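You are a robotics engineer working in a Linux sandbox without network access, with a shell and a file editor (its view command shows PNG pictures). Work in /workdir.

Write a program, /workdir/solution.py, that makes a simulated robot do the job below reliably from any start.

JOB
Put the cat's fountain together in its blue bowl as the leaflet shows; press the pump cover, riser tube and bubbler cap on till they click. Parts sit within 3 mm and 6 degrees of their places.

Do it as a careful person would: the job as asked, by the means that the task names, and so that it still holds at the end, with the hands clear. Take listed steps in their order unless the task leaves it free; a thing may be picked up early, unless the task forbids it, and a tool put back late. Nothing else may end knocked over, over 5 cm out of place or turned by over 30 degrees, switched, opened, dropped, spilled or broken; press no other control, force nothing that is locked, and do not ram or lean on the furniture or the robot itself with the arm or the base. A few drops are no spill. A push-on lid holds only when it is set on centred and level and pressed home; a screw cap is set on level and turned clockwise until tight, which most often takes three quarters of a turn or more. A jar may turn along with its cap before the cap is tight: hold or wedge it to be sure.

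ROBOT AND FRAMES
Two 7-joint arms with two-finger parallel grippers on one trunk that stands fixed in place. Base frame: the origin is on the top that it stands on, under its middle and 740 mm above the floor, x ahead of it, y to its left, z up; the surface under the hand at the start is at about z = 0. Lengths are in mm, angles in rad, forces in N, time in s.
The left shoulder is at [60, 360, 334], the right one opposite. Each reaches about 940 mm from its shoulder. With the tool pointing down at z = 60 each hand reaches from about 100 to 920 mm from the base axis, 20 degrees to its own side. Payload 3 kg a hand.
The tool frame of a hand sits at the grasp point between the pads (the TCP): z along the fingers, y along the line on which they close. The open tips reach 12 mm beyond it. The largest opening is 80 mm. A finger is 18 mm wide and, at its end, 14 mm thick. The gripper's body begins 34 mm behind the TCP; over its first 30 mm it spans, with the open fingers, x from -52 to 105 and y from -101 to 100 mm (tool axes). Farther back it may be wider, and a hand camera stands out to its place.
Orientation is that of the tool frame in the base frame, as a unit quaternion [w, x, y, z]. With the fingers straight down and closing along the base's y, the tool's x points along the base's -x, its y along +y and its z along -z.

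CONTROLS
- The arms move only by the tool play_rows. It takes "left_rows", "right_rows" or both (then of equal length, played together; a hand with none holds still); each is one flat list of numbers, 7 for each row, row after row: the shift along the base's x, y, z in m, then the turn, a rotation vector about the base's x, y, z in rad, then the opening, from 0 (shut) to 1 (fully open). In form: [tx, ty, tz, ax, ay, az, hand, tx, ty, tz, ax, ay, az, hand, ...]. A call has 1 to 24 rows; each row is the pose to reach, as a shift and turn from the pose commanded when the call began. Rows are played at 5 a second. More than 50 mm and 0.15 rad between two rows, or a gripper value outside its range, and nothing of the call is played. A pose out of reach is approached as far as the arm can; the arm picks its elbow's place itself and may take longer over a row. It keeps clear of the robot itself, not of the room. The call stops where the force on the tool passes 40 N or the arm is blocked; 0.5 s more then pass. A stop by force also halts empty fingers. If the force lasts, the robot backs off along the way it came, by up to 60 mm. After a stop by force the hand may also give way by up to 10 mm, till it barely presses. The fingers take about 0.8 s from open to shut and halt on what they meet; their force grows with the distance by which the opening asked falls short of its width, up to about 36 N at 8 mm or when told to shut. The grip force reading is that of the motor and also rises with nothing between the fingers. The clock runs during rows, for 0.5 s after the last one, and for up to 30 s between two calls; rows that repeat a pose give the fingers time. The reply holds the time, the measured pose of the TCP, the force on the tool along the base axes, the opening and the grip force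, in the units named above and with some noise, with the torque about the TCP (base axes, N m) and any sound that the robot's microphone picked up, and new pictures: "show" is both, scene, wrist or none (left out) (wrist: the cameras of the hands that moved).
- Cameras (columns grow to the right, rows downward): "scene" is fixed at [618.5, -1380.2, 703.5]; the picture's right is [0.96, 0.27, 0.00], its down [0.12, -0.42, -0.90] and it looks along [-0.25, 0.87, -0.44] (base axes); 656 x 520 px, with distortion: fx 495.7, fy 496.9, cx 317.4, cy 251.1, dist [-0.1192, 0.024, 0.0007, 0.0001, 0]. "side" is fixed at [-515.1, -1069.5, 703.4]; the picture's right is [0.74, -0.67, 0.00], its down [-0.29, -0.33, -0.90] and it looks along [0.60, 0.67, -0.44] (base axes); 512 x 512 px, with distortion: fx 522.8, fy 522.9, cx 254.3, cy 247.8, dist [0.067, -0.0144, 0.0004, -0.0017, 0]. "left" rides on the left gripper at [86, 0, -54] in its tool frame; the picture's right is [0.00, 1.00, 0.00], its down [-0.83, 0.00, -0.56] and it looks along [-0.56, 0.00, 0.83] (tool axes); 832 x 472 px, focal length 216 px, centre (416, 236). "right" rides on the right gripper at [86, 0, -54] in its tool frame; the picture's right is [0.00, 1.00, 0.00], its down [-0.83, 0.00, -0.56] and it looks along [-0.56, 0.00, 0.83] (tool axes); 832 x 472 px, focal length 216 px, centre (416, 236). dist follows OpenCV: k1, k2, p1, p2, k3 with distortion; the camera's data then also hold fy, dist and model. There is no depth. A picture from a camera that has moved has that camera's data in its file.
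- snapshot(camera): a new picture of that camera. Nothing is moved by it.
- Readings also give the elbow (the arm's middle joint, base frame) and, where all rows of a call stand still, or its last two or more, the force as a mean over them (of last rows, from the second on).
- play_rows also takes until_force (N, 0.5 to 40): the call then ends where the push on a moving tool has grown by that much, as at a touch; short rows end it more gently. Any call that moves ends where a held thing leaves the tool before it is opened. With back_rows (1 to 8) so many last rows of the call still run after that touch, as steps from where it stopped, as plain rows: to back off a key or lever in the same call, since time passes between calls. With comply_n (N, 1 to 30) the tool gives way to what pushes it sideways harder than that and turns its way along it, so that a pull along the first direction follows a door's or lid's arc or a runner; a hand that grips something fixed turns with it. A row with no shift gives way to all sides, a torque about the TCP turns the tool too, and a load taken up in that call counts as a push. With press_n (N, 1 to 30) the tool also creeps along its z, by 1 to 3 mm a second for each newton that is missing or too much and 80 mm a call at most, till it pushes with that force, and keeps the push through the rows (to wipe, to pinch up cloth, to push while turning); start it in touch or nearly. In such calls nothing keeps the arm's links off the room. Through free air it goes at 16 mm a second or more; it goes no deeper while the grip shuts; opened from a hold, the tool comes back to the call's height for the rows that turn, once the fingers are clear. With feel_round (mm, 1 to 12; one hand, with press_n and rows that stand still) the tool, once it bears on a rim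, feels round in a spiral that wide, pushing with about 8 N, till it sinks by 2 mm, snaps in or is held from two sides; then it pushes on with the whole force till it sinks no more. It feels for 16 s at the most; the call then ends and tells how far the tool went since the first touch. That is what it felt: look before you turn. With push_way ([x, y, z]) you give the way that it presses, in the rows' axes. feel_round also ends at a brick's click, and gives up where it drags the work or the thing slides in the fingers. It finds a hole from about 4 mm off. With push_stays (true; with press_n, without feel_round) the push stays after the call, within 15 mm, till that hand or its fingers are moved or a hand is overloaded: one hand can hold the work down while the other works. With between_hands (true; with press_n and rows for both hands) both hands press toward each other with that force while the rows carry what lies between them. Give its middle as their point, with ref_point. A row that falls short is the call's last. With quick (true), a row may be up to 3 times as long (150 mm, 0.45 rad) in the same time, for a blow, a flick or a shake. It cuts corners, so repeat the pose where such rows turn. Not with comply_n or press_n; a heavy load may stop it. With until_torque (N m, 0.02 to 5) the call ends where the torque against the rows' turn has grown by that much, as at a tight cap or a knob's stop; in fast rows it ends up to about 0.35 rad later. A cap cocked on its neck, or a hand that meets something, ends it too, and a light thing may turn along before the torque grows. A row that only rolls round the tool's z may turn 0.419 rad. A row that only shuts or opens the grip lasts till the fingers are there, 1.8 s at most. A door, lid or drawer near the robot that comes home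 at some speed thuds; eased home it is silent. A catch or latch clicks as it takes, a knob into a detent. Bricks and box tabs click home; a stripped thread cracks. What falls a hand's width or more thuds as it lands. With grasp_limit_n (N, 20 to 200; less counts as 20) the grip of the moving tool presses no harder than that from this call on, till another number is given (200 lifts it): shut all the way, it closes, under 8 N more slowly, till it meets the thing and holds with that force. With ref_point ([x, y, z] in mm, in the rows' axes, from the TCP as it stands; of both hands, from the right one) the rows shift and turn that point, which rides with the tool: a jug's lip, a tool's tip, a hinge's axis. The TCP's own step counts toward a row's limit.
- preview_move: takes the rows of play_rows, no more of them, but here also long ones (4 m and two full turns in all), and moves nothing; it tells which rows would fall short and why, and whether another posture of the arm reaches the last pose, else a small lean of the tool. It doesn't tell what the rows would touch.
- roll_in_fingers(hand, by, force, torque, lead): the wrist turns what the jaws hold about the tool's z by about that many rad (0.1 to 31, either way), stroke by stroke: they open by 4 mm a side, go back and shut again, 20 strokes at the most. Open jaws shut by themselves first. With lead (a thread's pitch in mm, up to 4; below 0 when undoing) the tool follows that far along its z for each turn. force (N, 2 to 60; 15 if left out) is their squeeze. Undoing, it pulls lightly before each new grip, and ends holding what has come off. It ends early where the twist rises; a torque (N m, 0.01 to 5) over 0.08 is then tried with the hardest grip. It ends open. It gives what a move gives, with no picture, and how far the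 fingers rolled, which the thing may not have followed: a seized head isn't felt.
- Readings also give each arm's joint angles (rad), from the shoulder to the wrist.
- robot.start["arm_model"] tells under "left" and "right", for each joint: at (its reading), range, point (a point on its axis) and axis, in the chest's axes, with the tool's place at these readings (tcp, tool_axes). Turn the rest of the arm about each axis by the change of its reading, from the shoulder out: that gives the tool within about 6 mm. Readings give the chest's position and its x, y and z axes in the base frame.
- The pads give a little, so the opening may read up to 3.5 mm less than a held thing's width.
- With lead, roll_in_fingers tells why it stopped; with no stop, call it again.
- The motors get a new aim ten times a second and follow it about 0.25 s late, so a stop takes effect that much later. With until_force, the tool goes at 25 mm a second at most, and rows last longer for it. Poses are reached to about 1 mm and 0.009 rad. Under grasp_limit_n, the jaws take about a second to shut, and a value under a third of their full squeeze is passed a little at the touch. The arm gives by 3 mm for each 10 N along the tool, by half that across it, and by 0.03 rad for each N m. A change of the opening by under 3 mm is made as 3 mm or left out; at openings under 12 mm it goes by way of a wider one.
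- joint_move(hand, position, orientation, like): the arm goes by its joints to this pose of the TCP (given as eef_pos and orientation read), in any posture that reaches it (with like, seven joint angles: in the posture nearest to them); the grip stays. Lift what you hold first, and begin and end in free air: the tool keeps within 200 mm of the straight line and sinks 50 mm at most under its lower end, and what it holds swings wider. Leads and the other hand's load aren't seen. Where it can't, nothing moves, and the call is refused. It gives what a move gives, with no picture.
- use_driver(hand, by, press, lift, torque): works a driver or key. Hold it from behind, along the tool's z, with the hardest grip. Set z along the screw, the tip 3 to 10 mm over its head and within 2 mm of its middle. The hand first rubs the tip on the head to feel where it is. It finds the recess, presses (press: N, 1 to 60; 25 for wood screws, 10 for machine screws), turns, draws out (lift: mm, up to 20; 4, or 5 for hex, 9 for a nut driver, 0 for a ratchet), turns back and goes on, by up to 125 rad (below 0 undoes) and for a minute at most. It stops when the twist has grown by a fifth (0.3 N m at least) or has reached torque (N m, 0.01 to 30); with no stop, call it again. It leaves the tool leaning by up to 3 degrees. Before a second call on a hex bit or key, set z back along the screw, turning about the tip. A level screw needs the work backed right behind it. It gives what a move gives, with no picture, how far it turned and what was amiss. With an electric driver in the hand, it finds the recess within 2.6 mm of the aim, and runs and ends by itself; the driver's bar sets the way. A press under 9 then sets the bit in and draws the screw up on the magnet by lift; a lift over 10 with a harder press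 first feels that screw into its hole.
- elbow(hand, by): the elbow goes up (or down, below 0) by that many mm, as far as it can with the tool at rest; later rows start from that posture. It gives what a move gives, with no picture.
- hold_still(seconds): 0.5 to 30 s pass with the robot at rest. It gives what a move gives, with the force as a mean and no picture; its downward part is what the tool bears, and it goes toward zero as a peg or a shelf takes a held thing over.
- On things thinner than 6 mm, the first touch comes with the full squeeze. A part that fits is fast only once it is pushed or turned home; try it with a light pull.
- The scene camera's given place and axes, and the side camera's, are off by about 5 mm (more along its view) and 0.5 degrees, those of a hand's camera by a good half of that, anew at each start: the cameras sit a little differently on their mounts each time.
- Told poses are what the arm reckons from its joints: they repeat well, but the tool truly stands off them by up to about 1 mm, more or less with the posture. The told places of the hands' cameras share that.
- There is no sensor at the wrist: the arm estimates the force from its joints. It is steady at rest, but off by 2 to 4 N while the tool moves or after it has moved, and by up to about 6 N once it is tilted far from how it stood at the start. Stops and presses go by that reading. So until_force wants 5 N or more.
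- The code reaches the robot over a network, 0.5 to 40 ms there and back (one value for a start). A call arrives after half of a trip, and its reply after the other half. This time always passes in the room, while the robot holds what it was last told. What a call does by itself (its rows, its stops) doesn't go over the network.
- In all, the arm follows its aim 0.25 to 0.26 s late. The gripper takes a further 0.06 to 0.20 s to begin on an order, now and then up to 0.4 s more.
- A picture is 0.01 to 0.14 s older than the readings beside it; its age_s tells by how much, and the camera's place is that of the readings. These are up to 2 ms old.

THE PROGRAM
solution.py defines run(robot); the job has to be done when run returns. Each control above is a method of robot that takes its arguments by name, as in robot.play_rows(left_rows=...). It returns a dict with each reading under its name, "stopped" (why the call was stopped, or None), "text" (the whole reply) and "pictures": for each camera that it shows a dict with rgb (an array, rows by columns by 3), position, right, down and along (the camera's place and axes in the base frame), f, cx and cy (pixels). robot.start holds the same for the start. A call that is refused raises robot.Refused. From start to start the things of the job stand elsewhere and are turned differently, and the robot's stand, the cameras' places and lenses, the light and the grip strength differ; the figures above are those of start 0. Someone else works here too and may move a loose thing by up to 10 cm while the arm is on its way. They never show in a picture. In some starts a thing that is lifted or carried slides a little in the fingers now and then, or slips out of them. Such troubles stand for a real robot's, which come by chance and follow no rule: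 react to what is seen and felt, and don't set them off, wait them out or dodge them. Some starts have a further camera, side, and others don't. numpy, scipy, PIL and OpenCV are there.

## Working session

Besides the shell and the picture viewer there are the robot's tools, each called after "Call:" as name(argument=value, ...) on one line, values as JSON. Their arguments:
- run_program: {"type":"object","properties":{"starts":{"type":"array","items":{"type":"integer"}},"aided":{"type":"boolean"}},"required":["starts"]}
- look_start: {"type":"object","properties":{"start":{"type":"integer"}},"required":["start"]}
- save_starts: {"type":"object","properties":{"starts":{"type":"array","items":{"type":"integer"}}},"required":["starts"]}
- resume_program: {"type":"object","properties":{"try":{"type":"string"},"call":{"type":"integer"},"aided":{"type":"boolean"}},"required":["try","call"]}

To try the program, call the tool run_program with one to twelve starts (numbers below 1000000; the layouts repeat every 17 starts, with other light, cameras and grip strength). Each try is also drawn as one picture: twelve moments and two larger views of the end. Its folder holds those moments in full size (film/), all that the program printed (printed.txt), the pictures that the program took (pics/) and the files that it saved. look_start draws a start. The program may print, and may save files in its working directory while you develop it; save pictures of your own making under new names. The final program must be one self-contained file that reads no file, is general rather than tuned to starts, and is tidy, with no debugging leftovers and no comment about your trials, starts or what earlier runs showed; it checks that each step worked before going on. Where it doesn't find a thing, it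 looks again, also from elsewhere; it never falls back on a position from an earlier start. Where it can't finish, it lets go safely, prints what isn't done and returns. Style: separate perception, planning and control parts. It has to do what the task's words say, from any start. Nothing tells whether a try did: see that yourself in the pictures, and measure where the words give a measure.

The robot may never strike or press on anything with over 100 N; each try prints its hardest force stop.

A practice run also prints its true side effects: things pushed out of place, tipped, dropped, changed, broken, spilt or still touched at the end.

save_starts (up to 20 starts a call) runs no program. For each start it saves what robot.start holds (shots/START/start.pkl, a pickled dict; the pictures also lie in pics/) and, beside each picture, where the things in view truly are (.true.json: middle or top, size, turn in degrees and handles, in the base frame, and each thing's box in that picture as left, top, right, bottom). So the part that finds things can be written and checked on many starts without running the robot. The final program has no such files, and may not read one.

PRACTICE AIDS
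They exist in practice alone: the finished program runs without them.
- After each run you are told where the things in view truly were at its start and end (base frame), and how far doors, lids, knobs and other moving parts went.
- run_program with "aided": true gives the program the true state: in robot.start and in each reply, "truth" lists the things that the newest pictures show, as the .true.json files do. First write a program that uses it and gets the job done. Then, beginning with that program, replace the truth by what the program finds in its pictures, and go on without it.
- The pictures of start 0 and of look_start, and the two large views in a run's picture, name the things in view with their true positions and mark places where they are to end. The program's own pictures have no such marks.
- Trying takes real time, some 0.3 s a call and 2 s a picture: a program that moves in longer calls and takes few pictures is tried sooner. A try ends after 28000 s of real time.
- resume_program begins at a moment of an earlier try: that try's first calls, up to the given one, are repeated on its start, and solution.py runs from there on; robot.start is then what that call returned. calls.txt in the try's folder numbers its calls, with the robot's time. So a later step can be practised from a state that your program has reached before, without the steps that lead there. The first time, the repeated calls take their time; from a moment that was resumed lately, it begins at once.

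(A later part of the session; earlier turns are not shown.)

```bash
cd /workdir && cat src/d1_plan.py
```

```text
# ======================================================================================
# Planning
# ======================================================================================

class Kinematics:
    """Closed-form kinematics of one arm; its posture is left free by sampling the last joint."""
    UPPER_ARM = np.array([82.5, 0.0, 316.0])
    FOREARM = np.array([-82.5, 0.0, 384.0])
    WRIST_TO_TCP = np.array([-88.0, 0.0, 207.0])

    def __init__(self, model, chest):
        self.shoulder = np.add(model["point"][0], chest)
        self.low, self.high = np.array(model["range"]).T
        self.signs = np.ones(7)
        self.signs[::2] = np.sign(model["axis"][0][2])

    def links(self, joints):
        """Axes and origin of the seven links, for an array of postures."""
        angles = np.asarray(joints, float) * self.signs
        axes = [turn_about(2, angles[..., 0])]
        for k in range(1, 7):
            axes.append(axes[-1] @ turn_about(1 if k % 2 else 2, angles[..., k]))
        elbow = self.shoulder + axes[2] @ self.UPPER_ARM
        wrist = elbow + axes[3] @ self.FOREARM
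        shoulder = np.broadcast_to(self.shoulder, elbow.shape)
        tcp = wrist + axes[5] @ self.WRIST_TO_TCP
        return list(zip(axes, [shoulder, shoulder, elbow, elbow, wrist, wrist, tcp]))

    def tool(self, joints):
        axes, at = self.links(joints)[-1]
        return Pose(at, axes)

    def room_in_joints(self, joints):
        return np.minimum(joints - self.low, self.high - joints).min(axis=-1)

    def postures(self, pose, samples=160):
        """Postures within the joint ranges that bring the tool to a pose."""
        q7 = np.linspace(self.low[6], self.high[6], samples) * self.signs[6]
        wrist_axes = pose.axes @ turn_about(2, -q7)
        to_shoulder = self.shoulder - pose.at + wrist_axes @ self.WRIST_TO_TCP
        seen = np.einsum("nji,nj->ni", wrist_axes, to_shoulder)
        upper, fore = np.linalg.norm(self.UPPER_ARM), np.linalg.norm(self.FOREARM)
        kink = np.arctan2(*self.UPPER_ARM[::2]) - np.arctan2(*self.FOREARM[::2])
        found = []
        with np.errstate(invalid="ignore"):
            q4 = kink + np.arccos(((seen ** 2).sum(1) - upper ** 2 - fore ** 2) / (2 * upper * fore))
            wanted = -(turn_about(1, -q4) @ self.UPPER_ARM + self.FOREARM)
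            spread = np.arccos(wanted[:, 2] / np.hypot(seen[:, 0], seen[:, 2]))
            for wrist_side in (1, -1):
                q6 = np.arctan2(-seen[:, 0], seen[:, 2]) + wrist_side * spread
                q6 = (q6 + np.pi / 2) % (2 * np.pi) - np.pi / 2
                bent = np.einsum("nij,nj->ni", turn_about(1, q6), seen)
                q5 = np.angle(np.exp(1j * (np.arctan2(wanted[:, 1], wanted[:, 0])
                                           - np.arctan2(bent[:, 1], bent[:, 0]))))
                arm = wrist_axes @ turn_about(1, -q6) @ turn_about(2, -q5) @ turn_about(1, -q4)
                for side in (1, -1):
                    q1 = np.arctan2(side * arm[:, 1, 2], side * arm[:, 0, 2])
                    q2 = side * np.arccos(arm[:, 2, 2])
                    q3 = np.arctan2(side * arm[:, 2, 1], -side * arm[:, 2, 0])
                    found.append(np.c_[q1, q2, q3, q4, q5, q6, q7] * self.signs)
        found = np.vstack(found)
        return found[self.room_in_joints(found) > 0]


PALM_EDGES = np.vstack([np.linspace((x, -102, -36), (x, 102, -36), 48) for x in (-19, 19)])
HAND_POINTS = np.vstack([
    box_edges((-19, -102, -115), (19, 102, -36), 14),
    PALM_EDGES,
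    *(np.linspace((x, 0, -36), (x, 0, -115), 18) for x in (-19, 19)),
    box_edges((-53, -16, -85), (-28, 16, -46), 7),
    box_edges((-13, -13, -13), (13, 13, 13), 7) @ turn_about(1, 0.593) + (93, 0, -66),
    np.linspace((30, 0, -90), (78, 0, -66), 12),
])
FINGER_POINTS = np.vstack([box_edges(low, high, 8) for low, high in FINGER_BOXES])

# Balls that cover the arm: link, centre in the link's frame, radius.
ARM_BALLS = np.array([
    (0, 0, 0, -160, 62), (0, 0, -10, -110, 62), (0, 0, -45, -60, 60), (0, 0, -72, 0, 64),
    (1, 0, 72, 0, 64), (1, 0, 45, 60, 60), (1, 0, 10, 110, 60), (1, 0, 0, 170, 60),
    (2, -82, 0, -100, 56), (2, -55, 30, -50, 56), (2, 0, 55, 0, 58),
    (3, 0, -55, 0, 58), (3, -55, -30, 55, 56), (3, -82, 0, 100, 56),
    (4, 0, 0, -230, 57), (4, 0, 30, -190, 46), (4, 0, 75, -130, 36), (4, 0, 85, -70, 38),
    (4, 0, 80, 0, 54), (4, 0, 35, 0, 54),
    (5, 0, -5, 0, 54), (5, -45, 0, 0, 54), (5, -88, 0, -30, 52), (5, -88, 0, 20, 50),
    (6, 0, 0, -140, 50), (6, 0, -70, -132, 28)], float)


def hand_points(opening):
    """Points on the gripper, in the tool frame."""
    finger = FINGER_POINTS + (0, opening / 2, 0)
    return np.vstack([HAND_POINTS, finger, finger * (1, -1, 1)])


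def arm_balls(kinematics, joints):
    """The centres of the balls, for an array of postures."""
    return np.concatenate([ARM_BALLS[ARM_BALLS[:, 0] == link, 1:4] @ axes.swapaxes(-1, -2) + at[..., None, :]
                           for link, (axes, at) in enumerate(kinematics.links(joints))], axis=-2)


def gap_between(centres, radii, other_centres, other_radii):
    """For each posture, the smallest gap between two sets of balls."""
    spans = np.linalg.norm(centres[:, :, None] - other_centres[..., None, :, :], axis=-1)
    return (spans - other_radii - np.reshape(radii, (-1, 1))).min(axis=(1, 2))


def solid(x, y, radius, top, bottom=-100.0):
    """An upright cylinder, as a row of the obstacle table."""
    return x, y, -1000.0, radius, bottom, top


def gap_to_rings(points, rings):
    """Distance from each point to the nearest upright ring (x, y, inner, outer, bottom, top)."""
    xs, ys, zs = np.ascontiguousarray(np.moveaxis(points, -1, 0), np.float32)
    nearest = np.full(xs.shape, np.inf, np.float32)
    for x, y, inner, outer, bottom, top in np.asarray(rings, np.float32):
        out = np.sqrt((xs - x) ** 2 + (ys - y) ** 2)
        across, upward = np.maximum(inner - out, out - outer), np.maximum(bottom - zs, zs - top)
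        outside = np.sqrt(np.maximum(across, 0) ** 2 + np.maximum(upward, 0) ** 2)
        nearest = np.minimum(nearest, outside + np.minimum(np.maximum(across, upward), 0))
    return nearest


WIDE_GAP, NARROW_GAP = 25.0, 12.0


@dataclass
class Surroundings:
    """What an arm must keep clear of, and the shape that it has meanwhile."""
    rings: list
    leaflet_x: float
    other_arm: np.ndarray
    hand: np.ndarray
    travel_gap: float = WIDE_GAP
    floor: float = 0.0


class Planner:
    """Postures and collision-free ways for one arm."""
    FINGER_MARGIN = 1.9
    LEAFLET_HEIGHT = 270.0
    LEAFLET_NORMAL = np.array([-0.87, 0.0, 0.49])
    MAST = [solid(0, 0, 60, 130), solid(-40, 0, 50, 400), solid(-100, 0, 50, 950)]

    def __init__(self, kinematics):
        self.kinematics = kinematics
        x, y, _ = kinematics.shoulder
        self.foot_centre = np.array([x + 5.5, y + 6.2, 0])
        self.foot = [solid(*self.foot_centre[:2], 96.5, 161, 32), solid(x, y, 80, 40), solid(x - 60, y, 100, 100)]
        self.random = np.random.default_rng(0)
        self.refused = []

    def _gap_to_room(self, points, around):
        leaflet = np.maximum((points - (around.leaflet_x, 0, 0)) @ self.LEAFLET_NORMAL,
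                             points[..., 2] - self.LEAFLET_HEIGHT)
        return np.minimum(gap_to_rings(points, around.rings + self.MAST), leaflet)

    def hand_gaps(self, poses, around):
        """For each tool pose, the hand's gap to the room and to the arm's foot.

        The palm is too long to sink into any ring, so for it they count as filled.
        """
        points, palms = (np.stack([pose.to_outer(part) for pose in poses]) for part in (around.hand, PALM_EDGES))
        filled = [solid(x, y, outer, top) for x, y, _, outer, _, top in around.rings] + self.MAST
        room = np.hstack([self._gap_to_room(points, around), points[..., 2] - around.floor, gap_to_rings(palms, filled)])
        foot = gap_to_rings(points, self.foot) - self.FINGER_MARGIN * (around.hand[:, 2] > -30)
        return room.min(1), foot.min(1)

    @staticmethod
    def _shoulder_gaps(balls):
        """For each posture, the gap that the wrist leaves to the shoulder, beyond what the robot insists on."""
        link, radii = ARM_BALLS[:, 0], ARM_BALLS[:, 4] + np.where(ARM_BALLS[:, 0] == 4, 20, 10)
        return gap_between(balls[:, link >= 4], radii[link >= 4], balls[:, link <= 1], ARM_BALLS[link <= 1, 4])

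    def arm_gaps(self, joints, around):
        """For each posture, the gaps of the links to all else, and of the hand to the upper arm."""
        balls, radii = arm_balls(self.kinematics, joints), ARM_BALLS[:, 4]
        outer, root = ARM_BALLS[:, 0] >= 2, ARM_BALLS[:, 0] <= 1
        axes, at = self.kinematics.links(joints)[-1]
        hand = around.hand[::4] @ axes.transpose(0, 2, 1) + at[:, None]
        return np.column_stack([
            (self._gap_to_room(balls[:, outer], around) - radii[outer]).min(1),
            (balls[:, outer, 2] - around.floor - radii[outer]).min(1),
            (gap_to_rings(balls[:, outer], self.foot) - radii[outer]).min(1),
            self._shoulder_gaps(balls),
            gap_between(hand, 10, balls[:, root], radii[root]),
            gap_between(balls[:, outer], radii[outer], around.other_arm, 110.0),
            *(200 * (np.abs(joints - refused)[:, 1:6].max(1) - 0.15) for refused in self.refused)])

    def gaps(self, joints, around):
        """For each posture, the gaps of the hand and of the links, each kind in its own column."""
        axes, at = self.kinematics.links(joints)[-1]
        points = around.hand @ axes.transpose(0, 2, 1) + at[:, None]
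        return np.column_stack([self._gap_to_room(points, around).min(1), points[..., 2].min(1) - around.floor,
                                gap_to_rings(points, self.foot).min(1), self.arm_gaps(joints, around)])

    def posture_for(self, poses, around, near):
        """The best posture at the first pose from which the arm can follow the others.

        Returns its merit and its joints, or None.
        """
        chain = [self.kinematics.postures(poses[0])]
        steady = np.ones(len(chain[0]), bool)
        for pose in poses[1:]:
            options = self.kinematics.postures(pose)
            if not len(options) or not len(chain[0]):
                return None
            change = np.linalg.norm(chain[-1][:, None] - options, axis=-1)
            steady &= change.min(1) < 0.8
            chain.append(options[change.argmin(1)])
        chain = np.stack(chain, 1)[steady]
        room = self.kinematics.room_in_joints(chain).min(1)
        merit = (100 * np.minimum(room, 0.25) - 10 * np.abs(chain[:, 0, 1])
                 - np.linalg.norm((chain[:, 0] - near) * (4, 4, 4, 4, 5, 4, 1), axis=1))
        free = self._shoulder_gaps(arm_balls(self.kinematics, chain.reshape(-1, 7))).reshape(chain.shape[:2]) > 0
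        best = [k for k in np.argsort(-merit) if room[k] > 0.02 and free[k].all()][:60:2]
        if not best:
            return None
        gaps = self.arm_gaps(chain[best].reshape(-1, 7), around).reshape(len(best), -1).min(1)
        merit = np.where(gaps > 0, merit[best] + 0.7 * np.minimum(gaps, 30), -np.inf)
        k = merit.argmax()
        return (merit[k], chain[best[k], 0]) if gaps[k] > 0 else None

    def best_path(self, paths, around, near, least_gap=1.5):
        """Among several paths of the tool, the best that is clear: (its index, the first posture)."""
        if not paths:
            return None
        found = []
        last_room, last_foot = self.hand_gaps([path[-1] for path in paths], around)
        for index, path in enumerate(paths):
            if last_room[index] < least_gap or last_foot[index] < 0.5:
                continue
            room, foot = (gaps.min() for gaps in self.hand_gaps(path, around))
            choice = room >= least_gap and foot >= 0.5 and self.posture_for(path[:-1:4] + path[-1:], around, near)
            if choice:
                found.append((choice[0] + 1.5 * min(room, 15) + min(foot, 10), index, choice[1]))
        return next(((index, joints) for _, index, joints in sorted(found, reverse=True)[:3]
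                     if self._within_reach(joints, around, near)), None)

    def _within_reach(self, joints, around, near):
        """A posture close to something may lie in a pocket into which no way leads."""
        return (self.arm_gaps(joints[None], around)[0, 0] > NARROW_GAP
                or self.route(near, joints, replace(around, travel_gap=NARROW_GAP)))

    def route(self, start, goal, around, level=False):
        """Postures to pass on a clear way between two postures, or None.

        Near an end that is tight, the way may be as tight.  With level, the tool keeps its lean
        and stays low, so that what it holds remains upright.
        """
        nodes = np.array([start, goal])
        ends = [self.kinematics.tool(joints) for joints in nodes]
        end_gaps = self.gaps(nodes, around)
        tight_ends = np.minimum(end_gaps, np.maximum(end_gaps.min(1, keepdims=True), 5))
        ceiling = max(pose.at[2] for pose in ends) + 80

        def clear(way):
            axes, at = self.kinematics.links(way)[-1]
            if level and (at[:, 2].max() > ceiling or (axes[:, 2] @ ends[0].axes[2]).min() < 0.9):
                return False
            leeway = 40 * np.abs(way[:, None] - nodes[:2]).max(-1, keepdims=True) + tight_ends - 2
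            return (self.gaps(way, around) >= np.minimum(leeway.min(1), around.travel_gap)).all()

        verdicts = {}
        for _ in range(5):
            way = self._shortest_way(nodes, clear, verdicts)
            if way:
                return way
            more = [self._level_posture(start, goal, *ends) if level else self._any_posture(start, goal)
                    for _ in range(40)]
            nodes = np.vstack([nodes, *(joints for joints in more if joints is not None and clear(joints[None]))])
        return None

    def _any_posture(self, start, goal):
        joints = start + self.random.random() * (goal - start)
        joints += self.random.normal(size=7) * self.random.uniform(0.1, 0.7)
        return np.clip(joints, self.kinematics.low + 0.08, self.kinematics.high - 0.08)

    def _level_posture(self, start, goal, first, last):
        share = np.clip(self.random.uniform(-0.2, 1.2), 0, 1)
        between = start + share * (goal - start)
        at = first.at + share * (last.at - first.at)
        at[:2] += self.random.normal(size=2) * self.random.uniform(0, 70)
        at[2] = self.random.uniform(at[2], max(first.at[2], last.at[2]) + 45)
        turn = heading_of(self.kinematics.tool(between).axes) - heading_of(first.axes) + 0.3 * self.random.normal()
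        options = self.kinematics.postures(Pose(at, turn_about(2, turn) @ first.axes), 60)
        options = options[self.kinematics.room_in_joints(options) > 0.04]
        return options[np.linalg.norm(options - between, axis=1).argmin()] if len(options) else None

    def _shortest_way(self, nodes, clear, verdicts):
        """The shortest clear way from the first node to the second; steps are checked only as needed."""
        tools = self.kinematics.links(nodes)[-1][1]
        lengths = (0.3 + np.linalg.norm((nodes[:, None] - nodes) * (1, 1, 1, 1, 1, 1, 0.3), axis=-1) ** 1.3
                   + np.linalg.norm(tools[:, None] - tools, axis=-1) / 200)
        for _ in range(200):
            for step in (step for step, good in verdicts.items() if not good):
                lengths[step] = lengths[step[::-1]] = np.inf
            before, way = dijkstra(lengths, indices=1, return_predecessors=True)[1], [0]
            if before[0] < 0:
                return None
            while way[-1] != 1:
                way.append(before[way[-1]])
            for step in zip(way, way[1:]):
                if step not in verdicts:
                    a, b = nodes[list(step)]
                    verdicts[step] = all(clear(np.linspace(a, b, count))
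                                         for count in (5, int(np.abs(a - b).max() / 0.03) + 2))
                if not verdicts[step]:
                    break
            else:
                return list(nodes[way[1:]])
        return None
```

```bash
cd /workdir && cat src/d2_handling.py
```

```text
def rings_of(thing):
    """Upright rings and cylinders that cover a thing."""
    kind, (x, y, z) = thing.kind, thing.pose.at
    if kind is BOWL:
        return [(x, y, 86.8, 92, -100, 60), (x, y, 77.8, 92, -100, 36), solid(x, y, 80, 6), solid(x, y, 19.5, 12)]
    if thing.tilt < 0.2:
        return [solid(x, y, radius, z + top) for radius, top in kind.bulk]
    radius, length = kind.shape.radius, kind.shape.height
    stations = thing.pose.to_outer(np.linspace(0, length, int(length / radius) + 2)[:, None] * UP)
    return [solid(x, y, radius, z + radius * np.sin(thing.tilt)) for x, y, z in stations]


@dataclass
class Table:
    """What stands where: the bowl with what is fitted in it, and the loose things."""
    leaflet_x: float = 500.0
    fitted: list = field(default_factory=list)
    loose: list = field(default_factory=list)
    unexplained: np.ndarray = field(default_factory=lambda: np.zeros((0, 3)))

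    def things(self, without=None):
        return [thing for thing in self.fitted + self.loose if thing is not without]

    def find(self, kind):
        return next((thing for thing in self.things() if thing.kind is kind), None)

    def is_bare(self, place, radius):
        return np.count_nonzero(apart(self.unexplained, place) < radius) < 4 + radius / 6

    def in_bowl(self, place):
        return apart(place, self.find(BOWL).middle) < BOWL.shape.radius

    def update(self, thing, seen):
        for things in (self.fitted, self.loose):
            things[:] = [seen if other is thing else other for other in things]

    def move_bowl(self, place):
        """Note a new place of the bowl; what is fitted in it goes along."""
        shift = (place - self.find(BOWL).pose.at) * (1, 1, 0)
        self.fitted = [thing.shifted(shift) for thing in self.fitted]

    def seat_of(self, part):
        """Where a part belongs; the holder's wells go to the left and right, as in the leaflet."""
        guide, bowl = self.find(part.guide).pose, self.find(BOWL).pose
        places = [bowl.at + side * guide.axes @ WELL_AT.at for side in (1, -1)] if part is CARTRIDGE else [guide.at]
        place = next(place for place in places
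                     if not any(other.kind is part and apart(place, other.middle) < 20 for other in self.fitted))
        return upright((*place[:2], part.seat), np.pi / 2)


@dataclass
class Station:
    """Where a part is taken or set down.

    way lists shifts from the frame, along which the hand comes in; joints is its posture at the first of them.
    """
    frame: Pose
    way: list
    joints: np.ndarray


@dataclass
class Transfer:
    """One grip on a part, from one station to another."""
    grip: Pose
    take: Station
    put: Station


class Handling:
    """Chooses viewpoints, grips and stations."""
    TURNS = np.radians(np.arange(0, 360, 15))
    SIDE_HOLDS = [(0.65, 2), (0.65, 6), (0.35, 6), (0.65, 9), (0.1, 9), (0.65, 11), (0.65, 12.5)]
    HIGHEST_THING = RISER.shape.height

    def __init__(self, planner, table, other_arm):
        self.planner, self.table, self.other_arm = planner, table, other_arm

    def around(self, opening, without=None, held=None):
        """The surroundings of the open hand, or of the hand with a thing that is given in the tool frame."""
        hand = hand_points(opening)
        if held:
            skin = np.vstack([circle(radius, z, 16) for radius, top in held.kind.bulk for z in (0, top)])
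            hand = np.vstack([hand, held.pose.to_outer(skin)])
        rings = [ring for thing in self.table.things(without) for ring in rings_of(thing)]
        return Surroundings(rings, self.table.leaflet_x, self.other_arm, hand)

    def aloft(self):
        """The surroundings of an open hand that keeps above whatever may stand on the table."""
        return replace(self.around(FULL_OPENING), floor=self.HIGHEST_THING, travel_gap=NARROW_GAP)

    def posture(self, poses, near):
        """The best posture for any of these poses above the table, or None."""
        best = self.planner.best_path([[pose] for pose in poses], self.aloft(), near)

    def shows(self, tool, target, thing):
        """Whether nothing but a thing itself stands between the camera and a point of it."""
        rings = self.around(FULL_OPENING, thing).rings + self.planner.foot[1:]
        ray = np.linspace(tool.to_outer(CAMERA_AT), target, 40)
        return gap_to_rings(ray[np.linalg.norm(ray - target, axis=1) > 24], rings).min() > 6

    @staticmethod
    def aimed_at(target, distance, headings, leans):
        """Poses of the tool in which the camera looks at a point from a distance."""
        turns = [tool_axes(heading, np.radians(lean)) for heading in headings for lean in leans]
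        return [Pose(target - axes @ (CAMERA_AT + distance * CAMERA_ALONG), axes) for axes in turns]

    def viewpoint(self, thing, near, earlier=()):
        """A posture for a close and new view of a thing, or None; if possible a free view, and a slanting one."""
        poses = self.aimed_at(thing.middle, 155 + thing.kind.size, self.TURNS, (-54, -44, -34, -24, -14, 0))
        poses = [pose for pose in poses
                 if all(np.linalg.norm(pose.to_outer(CAMERA_AT) - view.camera.at) > 90 for view in earlier)]
        free = [pose for pose in poses if self.shows(pose, thing.middle, thing)]
        slanting = [pose for pose in free if pose.axes[2] @ CAMERA_ALONG > -0.95]
        postures = (self.posture(choice, near) for choice in (slanting, free, poses))
        return next((joints for joints in postures if joints is not None), None)

    def _station(self, choices, grip, around, near, least_gap=1.5):
        """The best among several (frame, way) choices, or None."""
        paths = []
        for frame, way in choices:
            corners = [frame.shifted(step).carrying(grip) for step in (*way, 0 * UP)]
            paths.append(corners[:1] + [pose for a, b in zip(corners, corners[1:]) for pose in a.line_to(b, 7)])
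        best = self.planner.best_path(paths, around, near, least_gap)
        return best and Station(*choices[best[0]], best[1])

    def _above(self, part, place):
        """The rise that takes the fingers off a part at a place, and the part off what it is sunk in or threaded on."""
        tops = [other.pose.at[2] + other.kind.shape.height for other in self.table.fitted
                if apart(other.middle, place) < (BOWL.shape.radius if other.kind is BOWL else 20)]
        return max(max(tops, default=0) + 9 - place[2], part.rise) * UP

    def _take(self, thing, pose, turns, grip, near):
        """The hand arrives where the camera sees the part."""
        part, above = thing.kind, self._above(thing.kind, pose.at)
        frames = [pose.carrying(upright((0, 0, 0), turn)) for turn in turns]
        choices = [(frame, [above, 12 * UP]) for frame in frames if self.table.in_bowl(pose.at)
                   or self.shows(frame.shifted(above).carrying(grip), pose.to_outer(part.tips * UP), thing)]
        return self._station(choices, grip, self.around(part.opening, thing), near)

    def _put(self, thing, seat, turns, grip, near):
        """A wide part arrives to one side of its seat, so that the camera can see past it."""
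        part, above = thing.kind, self._above(thing.kind, seat.at)
        frames = [seat.carrying(upright((0, 0, 0), turn)) for turn in turns]
        if part.wide:
            choices = [(frame, [above + side * frame.axes[:, 1], above]) for frame in frames for side in (110, -110)]
        else:
            choices = [(frame, [above]) for frame in frames]
        return self._station(choices, grip, self.around(part.width + 8, thing), near)

    def is_clear(self, thing, frame, grip):
        """Whether the open hand has room to grip a thing in this frame."""
        poses = [frame.shifted(z * UP).carrying(grip) for z in (0, thing.kind.rise)]
        room, foot = self.planner.hand_gaps(poses, self.around(thing.kind.opening, thing))
        return room.min() > 1 and foot.min() > 0.5

    def fitting(self, thing, near):
        """A transfer of an upright part to its seat, or None."""
        part, seat = thing.kind, self.table.seat_of(thing.kind)
        inward = self.table.find(BOWL).pose.at - seat.at
        for grip in map(part.grip, part.leans):
            turns = list(np.arctan2(inward[1], inward[0]) - yaw_of(seat) + np.radians([0, 10, -10, 20, -20])
                         if part is CARTRIDGE else self.TURNS)
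            while put := self._put(thing, seat, turns, grip, near):
                turn = yaw_of(put.frame) - yaw_of(seat)
                if take := self._take(thing, thing.pose, [turn, turn + np.pi] if part is HOLDER else self.TURNS,
                                      grip, put.joints):
                    return Transfer(grip, take, put)
                turns = [other for other in turns if part is HOLDER and np.cos(other - turn) < 0.999]
        return None

    def _handy_spots(self, thing, near):
        """Free spots on the table, the nearest first, from which a part can be taken with its own grip."""
        part = thing.kind
        rings = self.around(FULL_OPENING, thing).rings + self.planner.foot[1:]
        for reach in (25, 45, 70, 100, 130, 160, 200, 240, 280):
            for spot in thing.middle * (1, 1, 0) + circle(reach, 0, 16):
                if (gap_to_rings(spot[None] + 3 * UP, rings) > part.size + 15
                        and self.table.is_bare(spot, part.size + 15)
                        and all(self._take(thing, upright(spot + shift), self.TURNS, part.grip(part.leans[0]), near)
                                for shift in (0, *circle(8, 0, 4)))):
                    yield spot

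    def _stand(self, thing, grip, near):
        """A station at which a part that is held with this grip can be stood on the table, or None."""
        around = self.around(thing.kind.opening, thing)
        stations = (self._station([(upright(spot, turn), [50 * UP]) for turn in self.TURNS], grip, around, near)
                    for spot in islice(self._handy_spots(thing, near), 20))
        return next(filter(None, stations), None)

    def _slight_take(self, thing, near):
        """A grip and a station for lifting a part out of a tight place, or None.

        The way out draws back as it rises, which unfolds the arm.
        """
        part, around = thing.kind, self.around(thing.kind.opening, thing)
        inward = thing.pose.to_inner(self.planner.foot_centre)
        frames = [thing.pose.carrying(upright((0, 0, 0), np.arctan2(inward[1], inward[0]) + turn)) for turn in self.TURNS]
        slight = [part.slight_grip(lean, reach) for reach in (14, 10, 6.5) for lean in (-45, -55, -35, -62, 20)]
        for grip in (part.grip(0), *slight):
            backs = [-unit(frame.carrying(grip).axes[:, 2] * (1, 1, 0)) for frame in frames]
            choices = [(frame, [65 * UP + 20 * back, 25 * UP + 4 * back]) for frame, back in zip(frames, backs)]
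            if station := self._station(choices, grip, around, near, least_gap=3.0):
                return grip, station
        return None

    def staging(self, thing, near):
        """A transfer to a handy spot for a part that cannot be taken as it must be held, or None."""
        if thing.fallen:
            return self._righting(thing, near)
        if not (found := self._slight_take(thing, near)):
            return None
        grip, take = found
        put = self._stand(thing, grip, take.joints)
        return put and Transfer(grip, take, put)

    def _tippings(self, thing, pose, near, tip=True):
        """Ways to take a fallen part at a pose: a grip, a station, and the tilt at which to set it down.

        With tip, the wrist stands a lying part up, or lays an upturned one on its side, and gravity may do the rest.
        """
        part, lying, around = thing.kind, Thing(thing.kind, pose), self.around(thing.kind.opening, thing)
        headings = self.TURNS if np.sin(lying.tilt) < 0.2 else [np.arctan2(*pose.axes[1::-1, 2])]
        tilts = np.pi / 2 + np.arange(0, 0.35, 0.1) if lying.tilt > 2 else np.arange(0, 0.38 * part.tipping_angle, 0.1)
        leans = sorted(np.radians(np.arange(-60, 46, 5)), key=abs)
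        spins = [0.0] if len(headings) > 1 else [0.0, 0.17, -0.17, 0.33, -0.33]
        way = [(75 if self.table.in_bowl(pose.at) else 50) * UP]
        for spin, tilt, hold, lean, side in product(spins, tilts if tip else [lying.tilt], self.SIDE_HOLDS, leans, (1, -1)):
            grip = part.side_grip(lean + side * lying.tilt, *hold)
            landing = part.resting(0 * UP, 0.0, side * tilt).carrying(grip)
            if landing.axes[2, 2] > -0.5 or landing.to_outer(around.hand)[:, 2].min() < 2.5:
                continue
            frames = [part.centred(lying.middle, heading + np.pi * (side < 0), side * lying.tilt)
                      .carrying(upright(0 * UP, spin)) for heading in headings]
            if station := self._station([(frame, way) for frame in frames], grip, around, near):
                yield grip, station, side * tilt

    def _righting(self, thing, near):
        """A transfer that stands a fallen part up, or else leaves it lying better for that; or None."""
        part, around = thing.kind, self.around(thing.kind.opening, thing)
        for tip in (True, False):
            ways = list(islice(self._tippings(thing, thing.pose, near, tip), 3))
            spots = islice(self._handy_spots(thing, near), 0, 24 if ways else 0, 2)
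            for spot, (grip, take, tilt) in ((spot, way) for spot in spots for way in ways):
                choices = [(part.resting(spot, turn, tilt), [50 * UP]) for turn in self.TURNS]
                while put := self._station(choices, grip, around, take.joints):
                    if abs(tilt) < 0.5 or any(self._tippings(thing, put.frame, put.joints)):
                        return Transfer(grip, take, put)
                    choices = [choice for choice in choices if choice[0] is not put.frame]
        return None

    def sliding(self, shift, near):
        """A station at which the hand, holding the bowl's rim, has slid it by a shift; or None.

        It holds the bowl at the front or else at the back if it can, so that the bowl does not swing round.
        """
        bowl = self.table.find(BOWL)
        rings = [ring for thing in self.table.loose for ring in rings_of(thing)] + self.planner.foot[1:]
        track = np.linspace(bowl.pose.at, bowl.pose.at + shift, 8) + 2 * UP
        gaps = np.minimum(gap_to_rings(track, rings), self.table.leaflet_x - track[:, 0]) - BOWL.shape.radius
        if gaps.min() < min(gaps[0] - 1, 6) or not self.table.is_bare(track[-1], BOWL.shape.radius):
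            return None
        ahead, around = np.arctan2(shift[1], shift[0]) - np.pi / 2, self.around(RIM_OPENING, bowl)
        stations = (self._station([(upright(track[-1] * (1, 1, 0), ahead + turn), [30 * UP - shift, -shift])
                                   for turn in turns], RIM_GRIP, around, near, least_gap=3.0)
                    for turns in (self.TURNS[[0, 1, -1]], self.TURNS[[11, 12, 13]], self.TURNS))
        return next(filter(None, stations), None)

    def making_room(self, thing, near):
        """The least shift of the bowl after which a part beside it can be lifted out, or None."""
        bowl = self.table.find(BOWL).pose.at
        if self.table.in_bowl(thing.middle):
            return None
        for distance in (45, 70, 95):
            shifts = sorted(circle(distance, 0, 24), key=lambda shift: -apart(bowl + shift, thing.middle))[:10]
            free = (shift for shift in shifts if self.sliding(shift, near))
            for shift in islice(free, 2):
                table = replace(self.table)
                table.move_bowl(bowl + shift)
                after = Handling(self.planner, table, self.other_arm)
                if (any(after._tippings(thing, thing.pose, near, tip=False)) if thing.fallen
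                        else after._slight_take(thing, near)):
                    return shift
        return None
```

```bash
cd /workdir && cat src/b_shape.py
```

```text
# ======================================================================================
# The parts
# ======================================================================================

FULL_OPENING = 80.0
FINGER_TIP = 11.0
FINGER_HALF_WIDTH = 9.0
CAMERA_AT = np.array([86.0, 0.0, -54.0])
CAMERA_ALONG = np.array([-0.56, 0.0, 0.83])
FINGER_BOXES = [((-9, 0, -6), (9, 14, FINGER_TIP)), ((-9, 8, -14), (9, 20, -6)), ((-10, 11, -36), (10, 26, -14))]


class Shape:
    """A solid of revolution, given by the (radius, height) corners of its section."""
    CELL = 0.25
    period = 0.0

    def __init__(self, *corners):
        self.body = self
        self.corners = np.array(corners, float)
        self.radius, self.height = self.corners.max(axis=0)
        cells = np.round(self.corners / self.CELL).astype(np.int32) + (0, 1)
        section = cv2.fillPoly(np.zeros(cells.max(axis=0)[::-1] + 2, np.uint8), [cells], 1)
        self.section = cv2.erode(section, np.ones((3, 3))) > 0

    def contains(self, points):
        rows, columns = self.section.shape
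        out = np.hypot(points[..., 0], points[..., 1]) / self.CELL + 0.5
        up = points[..., 2] / self.CELL + 1.5
        return self.section[np.clip(up, 0, rows - 1).astype(int), np.minimum(out, columns - 1).astype(int)]

    def edges(self, eye, spacing):
        """Points on the creases and on the contour as seen from the eye, and their tangents."""
        points, tangents = [], []
        for (r, z), (next_r, next_z) in zip(self.corners, np.roll(self.corners, -1, axis=0)):
            if r == 0:
                continue
            angles = np.linspace(0, 2 * np.pi, int(np.clip(6.3 * r / spacing, 8, 120)), endpoint=False)
            points.append(turn_about(2, angles) @ (r, 0, z))
            tangents.append(turn_about(2, angles)[:, :, 1])
            count = int(abs(next_z - z) / spacing)
            if count == 0:
                continue
            side = np.array([next_r - r, 0, next_z - z])
            cosine = (r + (eye[2] - z) * side[0] / side[2]) / max(np.hypot(*eye[:2]), 1e-6)
            if abs(cosine) < 1:
                line = (r, 0, z) + side * (np.arange(count)[:, None] + 0.5) / count
                for turn in turn_about(2, np.arctan2(eye[1], eye[0]) + np.arccos(cosine) * np.array([1, -1])):
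                    points.append(line @ turn.T)
                    tangents.append(np.tile(turn @ unit(side), (count, 1)))
        return np.vstack(points), np.vstack(tangents)


class Block:
    """A box between two corners."""

    def __init__(self, low, high):
        self.low, self.high = np.array(low, float), np.array(high, float)

    def contains(self, points):
        return ((points > self.low + 0.2) & (points < self.high - 0.2)).all(-1)

    def edges(self, eye, spacing):
        points = box_edges(self.low, self.high, spacing)
        along = ~(np.isclose(points, self.low) | np.isclose(points, self.high))
        return points[along.any(1)], along[along.any(1)].astype(float)


class Holes:
    """Small round holes in a level face."""

    def __init__(self, radius, centres):
        self.radius, self.centres = radius, np.array(centres, float)

    def contains(self, points):
        return np.zeros(points.shape[:-1], bool)

    def edges(self, eye, spacing):
        turns = turn_about(2, np.linspace(0, 2 * np.pi, int(np.clip(9 * self.radius / spacing, 4, 12)), endpoint=False))
        points = self.centres[:, None] + turns @ (self.radius, 0, 0)
        return points.reshape(-1, 3), np.tile(turns[:, :, 1], (len(self.centres), 1))


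class Compound:
    """A round body with features that repeat about its axis."""

    def __init__(self, body, repeats, features):
        self.body, self.radius, self.height = body, body.radius, body.height
        self.period = 2 * np.pi / repeats
        self.members = [(body, upright((0, 0, 0)))] + [
            (shape, upright((0, 0, 0), self.period * k).carrying(pose))
            for shape, pose in features for k in range(repeats)]

    def contains(self, points):
        return np.any([shape.contains(pose.to_inner(points)) for shape, pose in self.members], axis=0)

    def edges(self, eye, spacing):
        found = [(pose, *shape.edges(pose.to_inner(eye), spacing)) for shape, pose in self.members]
        return (np.vstack([pose.to_outer(points) for pose, points, _ in found]),
                np.vstack([tangents @ pose.axes.T for pose, _, tangents in found]))


class Squashed:
    """A round shape that is narrowed to a width along its y."""
    period = 0.0

    def __init__(self, shape, width):
        self.body, self.shape, self.radius, self.height = self, shape, shape.radius, shape.height
        self.scale = np.array([1, min(width / 2 / shape.radius, 1), 1])

    def contains(self, points):
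        return self.shape.contains(points / self.scale)

    def edges(self, eye, spacing):
        points, tangents = self.shape.edges(eye / self.scale, spacing)
        return points * self.scale, unit(tangents * self.scale)


def ring(inner, outer, bottom, top):
    return Shape((inner, bottom), (outer, bottom), (outer, top), (inner, top))


# Colours, against the white of the gripper: the middle and the spread of
# log(red / green), log(blue / green) and log(brightness).
WOOD = (0.31, -0.28, -0.9), (0.11, 0.13, 0.9)
BLUE = (-0.38, 0.20, -0.9), (0.15, 0.10, 0.7)
BLACK = (0.02, -0.02, -1.7), (0.09, 0.09, 0.45)
GREY = (0.01, 0.00, -0.75), (0.07, 0.07, 0.45)
WHITE = (0.03, -0.05, -0.3), (0.07, 0.08, 0.45)
STEEL = (0.03, -0.05, -0.5), (0.07, 0.08, 0.8)
GREEN = (-0.60, -0.08, -0.8), (0.25, 0.10, 0.6)
PINK = (0.47, 0.16, -0.5), (0.16, 0.09, 0.7)
YELLOW = (0.14, -1.00, -0.5), (0.10, 0.30, 0.5)


@dataclass(frozen=True, eq=False)
class Kind:
    """What a thing looks like; bulk lists the (radius, top) of the cylinders that cover it."""
    name: str
    colour: tuple
    shape: Shape
    bulk: tuple

    @property
    def wide(self):
        return self.shape.radius > 60

    @property
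    def size(self):
        """How far it reaches from its middle, whichever way it lies."""
        return max(self.shape.radius, self.shape.height / 2)

    def centred(self, middle, heading, tilt):
        """Its pose with its middle at a point and its top tilted towards a heading."""
        axes = turn_about(2, heading) @ turn_about(1, tilt)
        return Pose(middle - self.shape.height / 2 * axes[:, 2], axes)

    def middle_height(self, tilt):
        """How high its middle is above its lowest point."""
        radii, heights = self.shape.body.corners.T
        return ((self.shape.height / 2 - heights) * np.cos(tilt) + radii * abs(np.sin(tilt))).max()

    def resting(self, spot, heading, tilt):
        """Its pose when it rests on a spot."""
        return self.centred(spot + self.middle_height(tilt) * UP, heading, tilt)


@dataclass(frozen=True, eq=False)
class Part(Kind):
    """A part of the fountain: how it is held, and where it ends in the bowl."""
    width: float          # between the pads
    tips: float           # height of the fingers' lowest point over its foot
    entry: float          # height of its foot over the table where the fit begins
    seat: float           # height of its foot over the table when it is home
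    guide: Kind           # the fitted thing that shows where it goes
    leans: tuple = (0,)   # of the tool, in degrees, in the order of choice
    rests: tuple = (0, 90, 180)  # the tilts at which it can come to rest, in degrees
    face: tuple = None    # the colour of its top, where that tells which way is up
    clicks: bool = False
    soft: bool = False

    @property
    def opening(self):
        return self.width + 12

    @property
    def rise(self):
        """How far above its grip the fingers are well clear of it."""
        return max(22.0, self.shape.height - self.tips + 12)

    @property
    def tipping_angle(self):
        radii, heights = self.shape.body.corners.T
        return np.arctan2(radii[heights == 0].max(), self.shape.height / 2)

    def grip(self, lean):
        """The pose of the tool in the part's frame, for a lean in degrees."""
        lean = np.radians(lean)
        reach = FINGER_TIP * np.cos(lean) + FINGER_HALF_WIDTH * abs(np.sin(lean))
        return Pose((self.tips + reach) * UP, tool_axes(0.0, lean))

    def side_grip(self, lean, share, depth):
        """A grip from any side, for a lean in rad: some share up the part's wall, with its axis beyond the TCP."""
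        radii, heights = self.shape.body.corners.T
        wall, axes = heights[np.abs(radii - self.width / 2) < 0.6], tool_axes(0.0, lean)
        return Pose((wall.min() + share * np.ptp(wall)) * UP - depth * axes[:, 2], axes)

    def slight_grip(self, lean, reach):
        """A high, leaning grip in which the fingers reach only so far past the part's axis."""
        lean = np.radians(lean)
        sine, cosine = abs(np.sin(lean)), np.cos(lean)
        back = FINGER_TIP * sine + FINGER_HALF_WIDTH * cosine - reach
        lowest = self.tips + 3 - max(2 * FINGER_HALF_WIDTH * cosine - reach, 0) * sine / cosine
        return Pose(np.array([-back * np.sign(lean), 0, lowest + FINGER_TIP * cosine + FINGER_HALF_WIDTH * sine]),
                    tool_axes(0.0, lean))


@dataclass(frozen=True, eq=False)
class Thing:
    """A thing at a pose; support is the share of its edges that the pictures bore out."""
    kind: Kind
    pose: Pose
    support: float = 1.0

    @property
    def middle(self):
        return self.pose.to_outer(self.kind.shape.height / 2 * UP)

    @property
    def tilt(self):
        return np.arccos(np.clip(self.pose.axes[2, 2], -1, 1))

    @property
    def fallen(self):
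        return self.tilt > 0.5

    @property
    def spot(self):
        """The place under its middle on which it rests."""
        return self.middle - self.kind.middle_height(self.tilt) * UP

    def shifted(self, shift):
        return replace(self, pose=self.pose.shifted(shift))

    def stood_at(self, height):
        """The same thing, exactly upright and with its foot at a height."""
        return replace(self, pose=upright((*self.pose.at[:2], height), yaw_of(self.pose)))

    def overlaps(self, other):
        return apart(self.middle, other.middle) < self.kind.shape.radius + other.kind.shape.radius - 6


BOWL = Kind("bowl", BLUE,
            Shape((0, 0), (86, 0), (92, 10), (92, 57.6), (90.4, 60), (88.4, 60), (86.8, 58.8), (86.8, 36.2),
                  (77.8, 36.2), (77.8, 6.2), (19.5, 6.2), (19.5, 12.2), (17.3, 12.2), (16.4, 11), (16.4, 6.2),
                  (0, 6.2)),
            bulk=((92, 60),))
RIM_GRIP = Pose(np.array([0.0, 89.4, 57.0]), tool_axes(0.0))
RIM_OPENING = 18.0
STAND = Kind("impeller stand", WHITE, Shape((0, 0), (19, 0), (19, 4), (9, 4), (9, 11), (6.3, 11), (6.3, 4), (0, 4)),
             bulk=((19, 4), (9, 11)))
IN_STAND = upright((0, 0, 4))
WELL_AT = upright((55, 0, 0))
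WELL_HOLES = Holes(2.7, [(0, 0, 3), *circle(12, 3, 6)])
RIB = Block((34, -1.2, 3), (85.5, 1.2, 6))
VANE = Block((2.6, -0.6, 18.2), (9.5, 0.6, 26.8))

MOTOR = Part("pump motor", BLACK,
             Shape((0, 0), (15, 0), (16, 1), (16, 18), (12.6, 18), (12.6, 21), (11.5, 22), (6.6, 22), (5.5, 20.8),
                   (5.5, 5.5), (0, 5.5)),
             bulk=((16, 22),), width=32, tips=11, entry=12, seat=6, guide=BOWL)
IMPELLER = Part("impeller", WHITE,
                Compound(Shape((0, 0), (5, 0), (5, 16.6), (9.3, 16.6), (9.3, 18.2), (2.7, 18.2), (2.7, 26.8),
                               (0, 26.8)), 6, [(VANE, upright((0, 0, 0)))]),
                bulk=((9.5, 27),), width=19, tips=18.5, entry=28, seat=11.5, guide=MOTOR,
                leans=(0, 10, 15), rests=(0, 75, 90, 180))
COVER = Part("pump cover", GREY,
             Shape((13, 0), (16, 0), (16, 18), (15, 19), (6, 19), (6, 28), (5, 29), (3.9, 29), (3.9, 17), (13, 17)),
             bulk=((16, 19), (6, 29)), width=32, tips=5, entry=28, seat=24, guide=MOTOR,
             rests=(0, 90, 135, 180), clicks=True)
FOAM = Part("foam sleeve", BLACK, ring(20, 27.5, 0, 26),
            bulk=((27.5, 26),), width=55, tips=13, entry=12, seat=6, guide=BOWL,
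            leans=(0, -10), rests=(0, 90), soft=True)
RISER = Part("riser tube", WHITE,
             Shape((6, 0), (9, 0), (9, 62), (6.3, 62.4), (6.3, 69), (5.3, 70), (3.7, 70), (3.7, 10)),
             bulk=((9, 70),), width=18, tips=33, entry=53, seat=43, guide=COVER, clicks=True)
HOLDER = Part("filter holder", WHITE,
              Compound(Shape((17.4, 0), (86.5, 0), (86.5, 3), (21.1, 3), (21.1, 22), (17.4, 22)), 2,
                       [(ring(20.6, 24, 3, 9.5), WELL_AT), (WELL_HOLES, WELL_AT),
                        (RIB, upright((0, 0, 0), np.pi / 3)), (RIB, upright((0, 0, 0), -np.pi / 3))]),
              bulk=((86.5, 10), (21, 22)), width=42, tips=11.5, entry=60, seat=36, guide=BOWL,
              leans=(-47, -52), rests=(0,))
CARTRIDGE = Part("charcoal cartridge", GREEN, Shape((0, 0), (19, 0), (20, 1), (20, 14.6), (17.3, 16), (0, 16)),
                 bulk=((20, 16),), width=40, tips=8.8, entry=46, seat=39, guide=HOLDER,
                 leans=(15, 10, 20, 0), face=WHITE)
DISC = Part("drinking disc", STEEL,
            Shape((9.4, 0), (17, 0), (17, 3), (84, 3), (81, 6), (14, 6), (14, 22), (9.4, 22)),
            bulk=((84, 6), (14, 22)), width=28, tips=8, entry=105, seat=54, guide=RISER,
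            leans=(-47, -52), rests=(0,))
CUP = Part("spout cup", PINK, Shape((9.4, 0), (14.4, 0), (27, 17.3), (27, 28), (12, 22.6), (12, 28), (9.4, 28)),
           bulk=((27, 28),), width=54, tips=12, entry=105, seat=76, guide=DISC,
           leans=(0, -10, 10), rests=(0, 54, 90, 180))
CAP = Part("bubbler cap", YELLOW, Shape((6.5, 0), (12, 0), (12, 12.3), (8, 16), (0, 16), (0, 10), (6.5, 10)),
           bulk=((12, 16),), width=24, tips=2.5, entry=113, seat=105, guide=CUP, clicks=True)
STEPS = [MOTOR, IMPELLER, COVER, FOAM, RISER, HOLDER, CARTRIDGE, CARTRIDGE, DISC, CUP, CAP]
```

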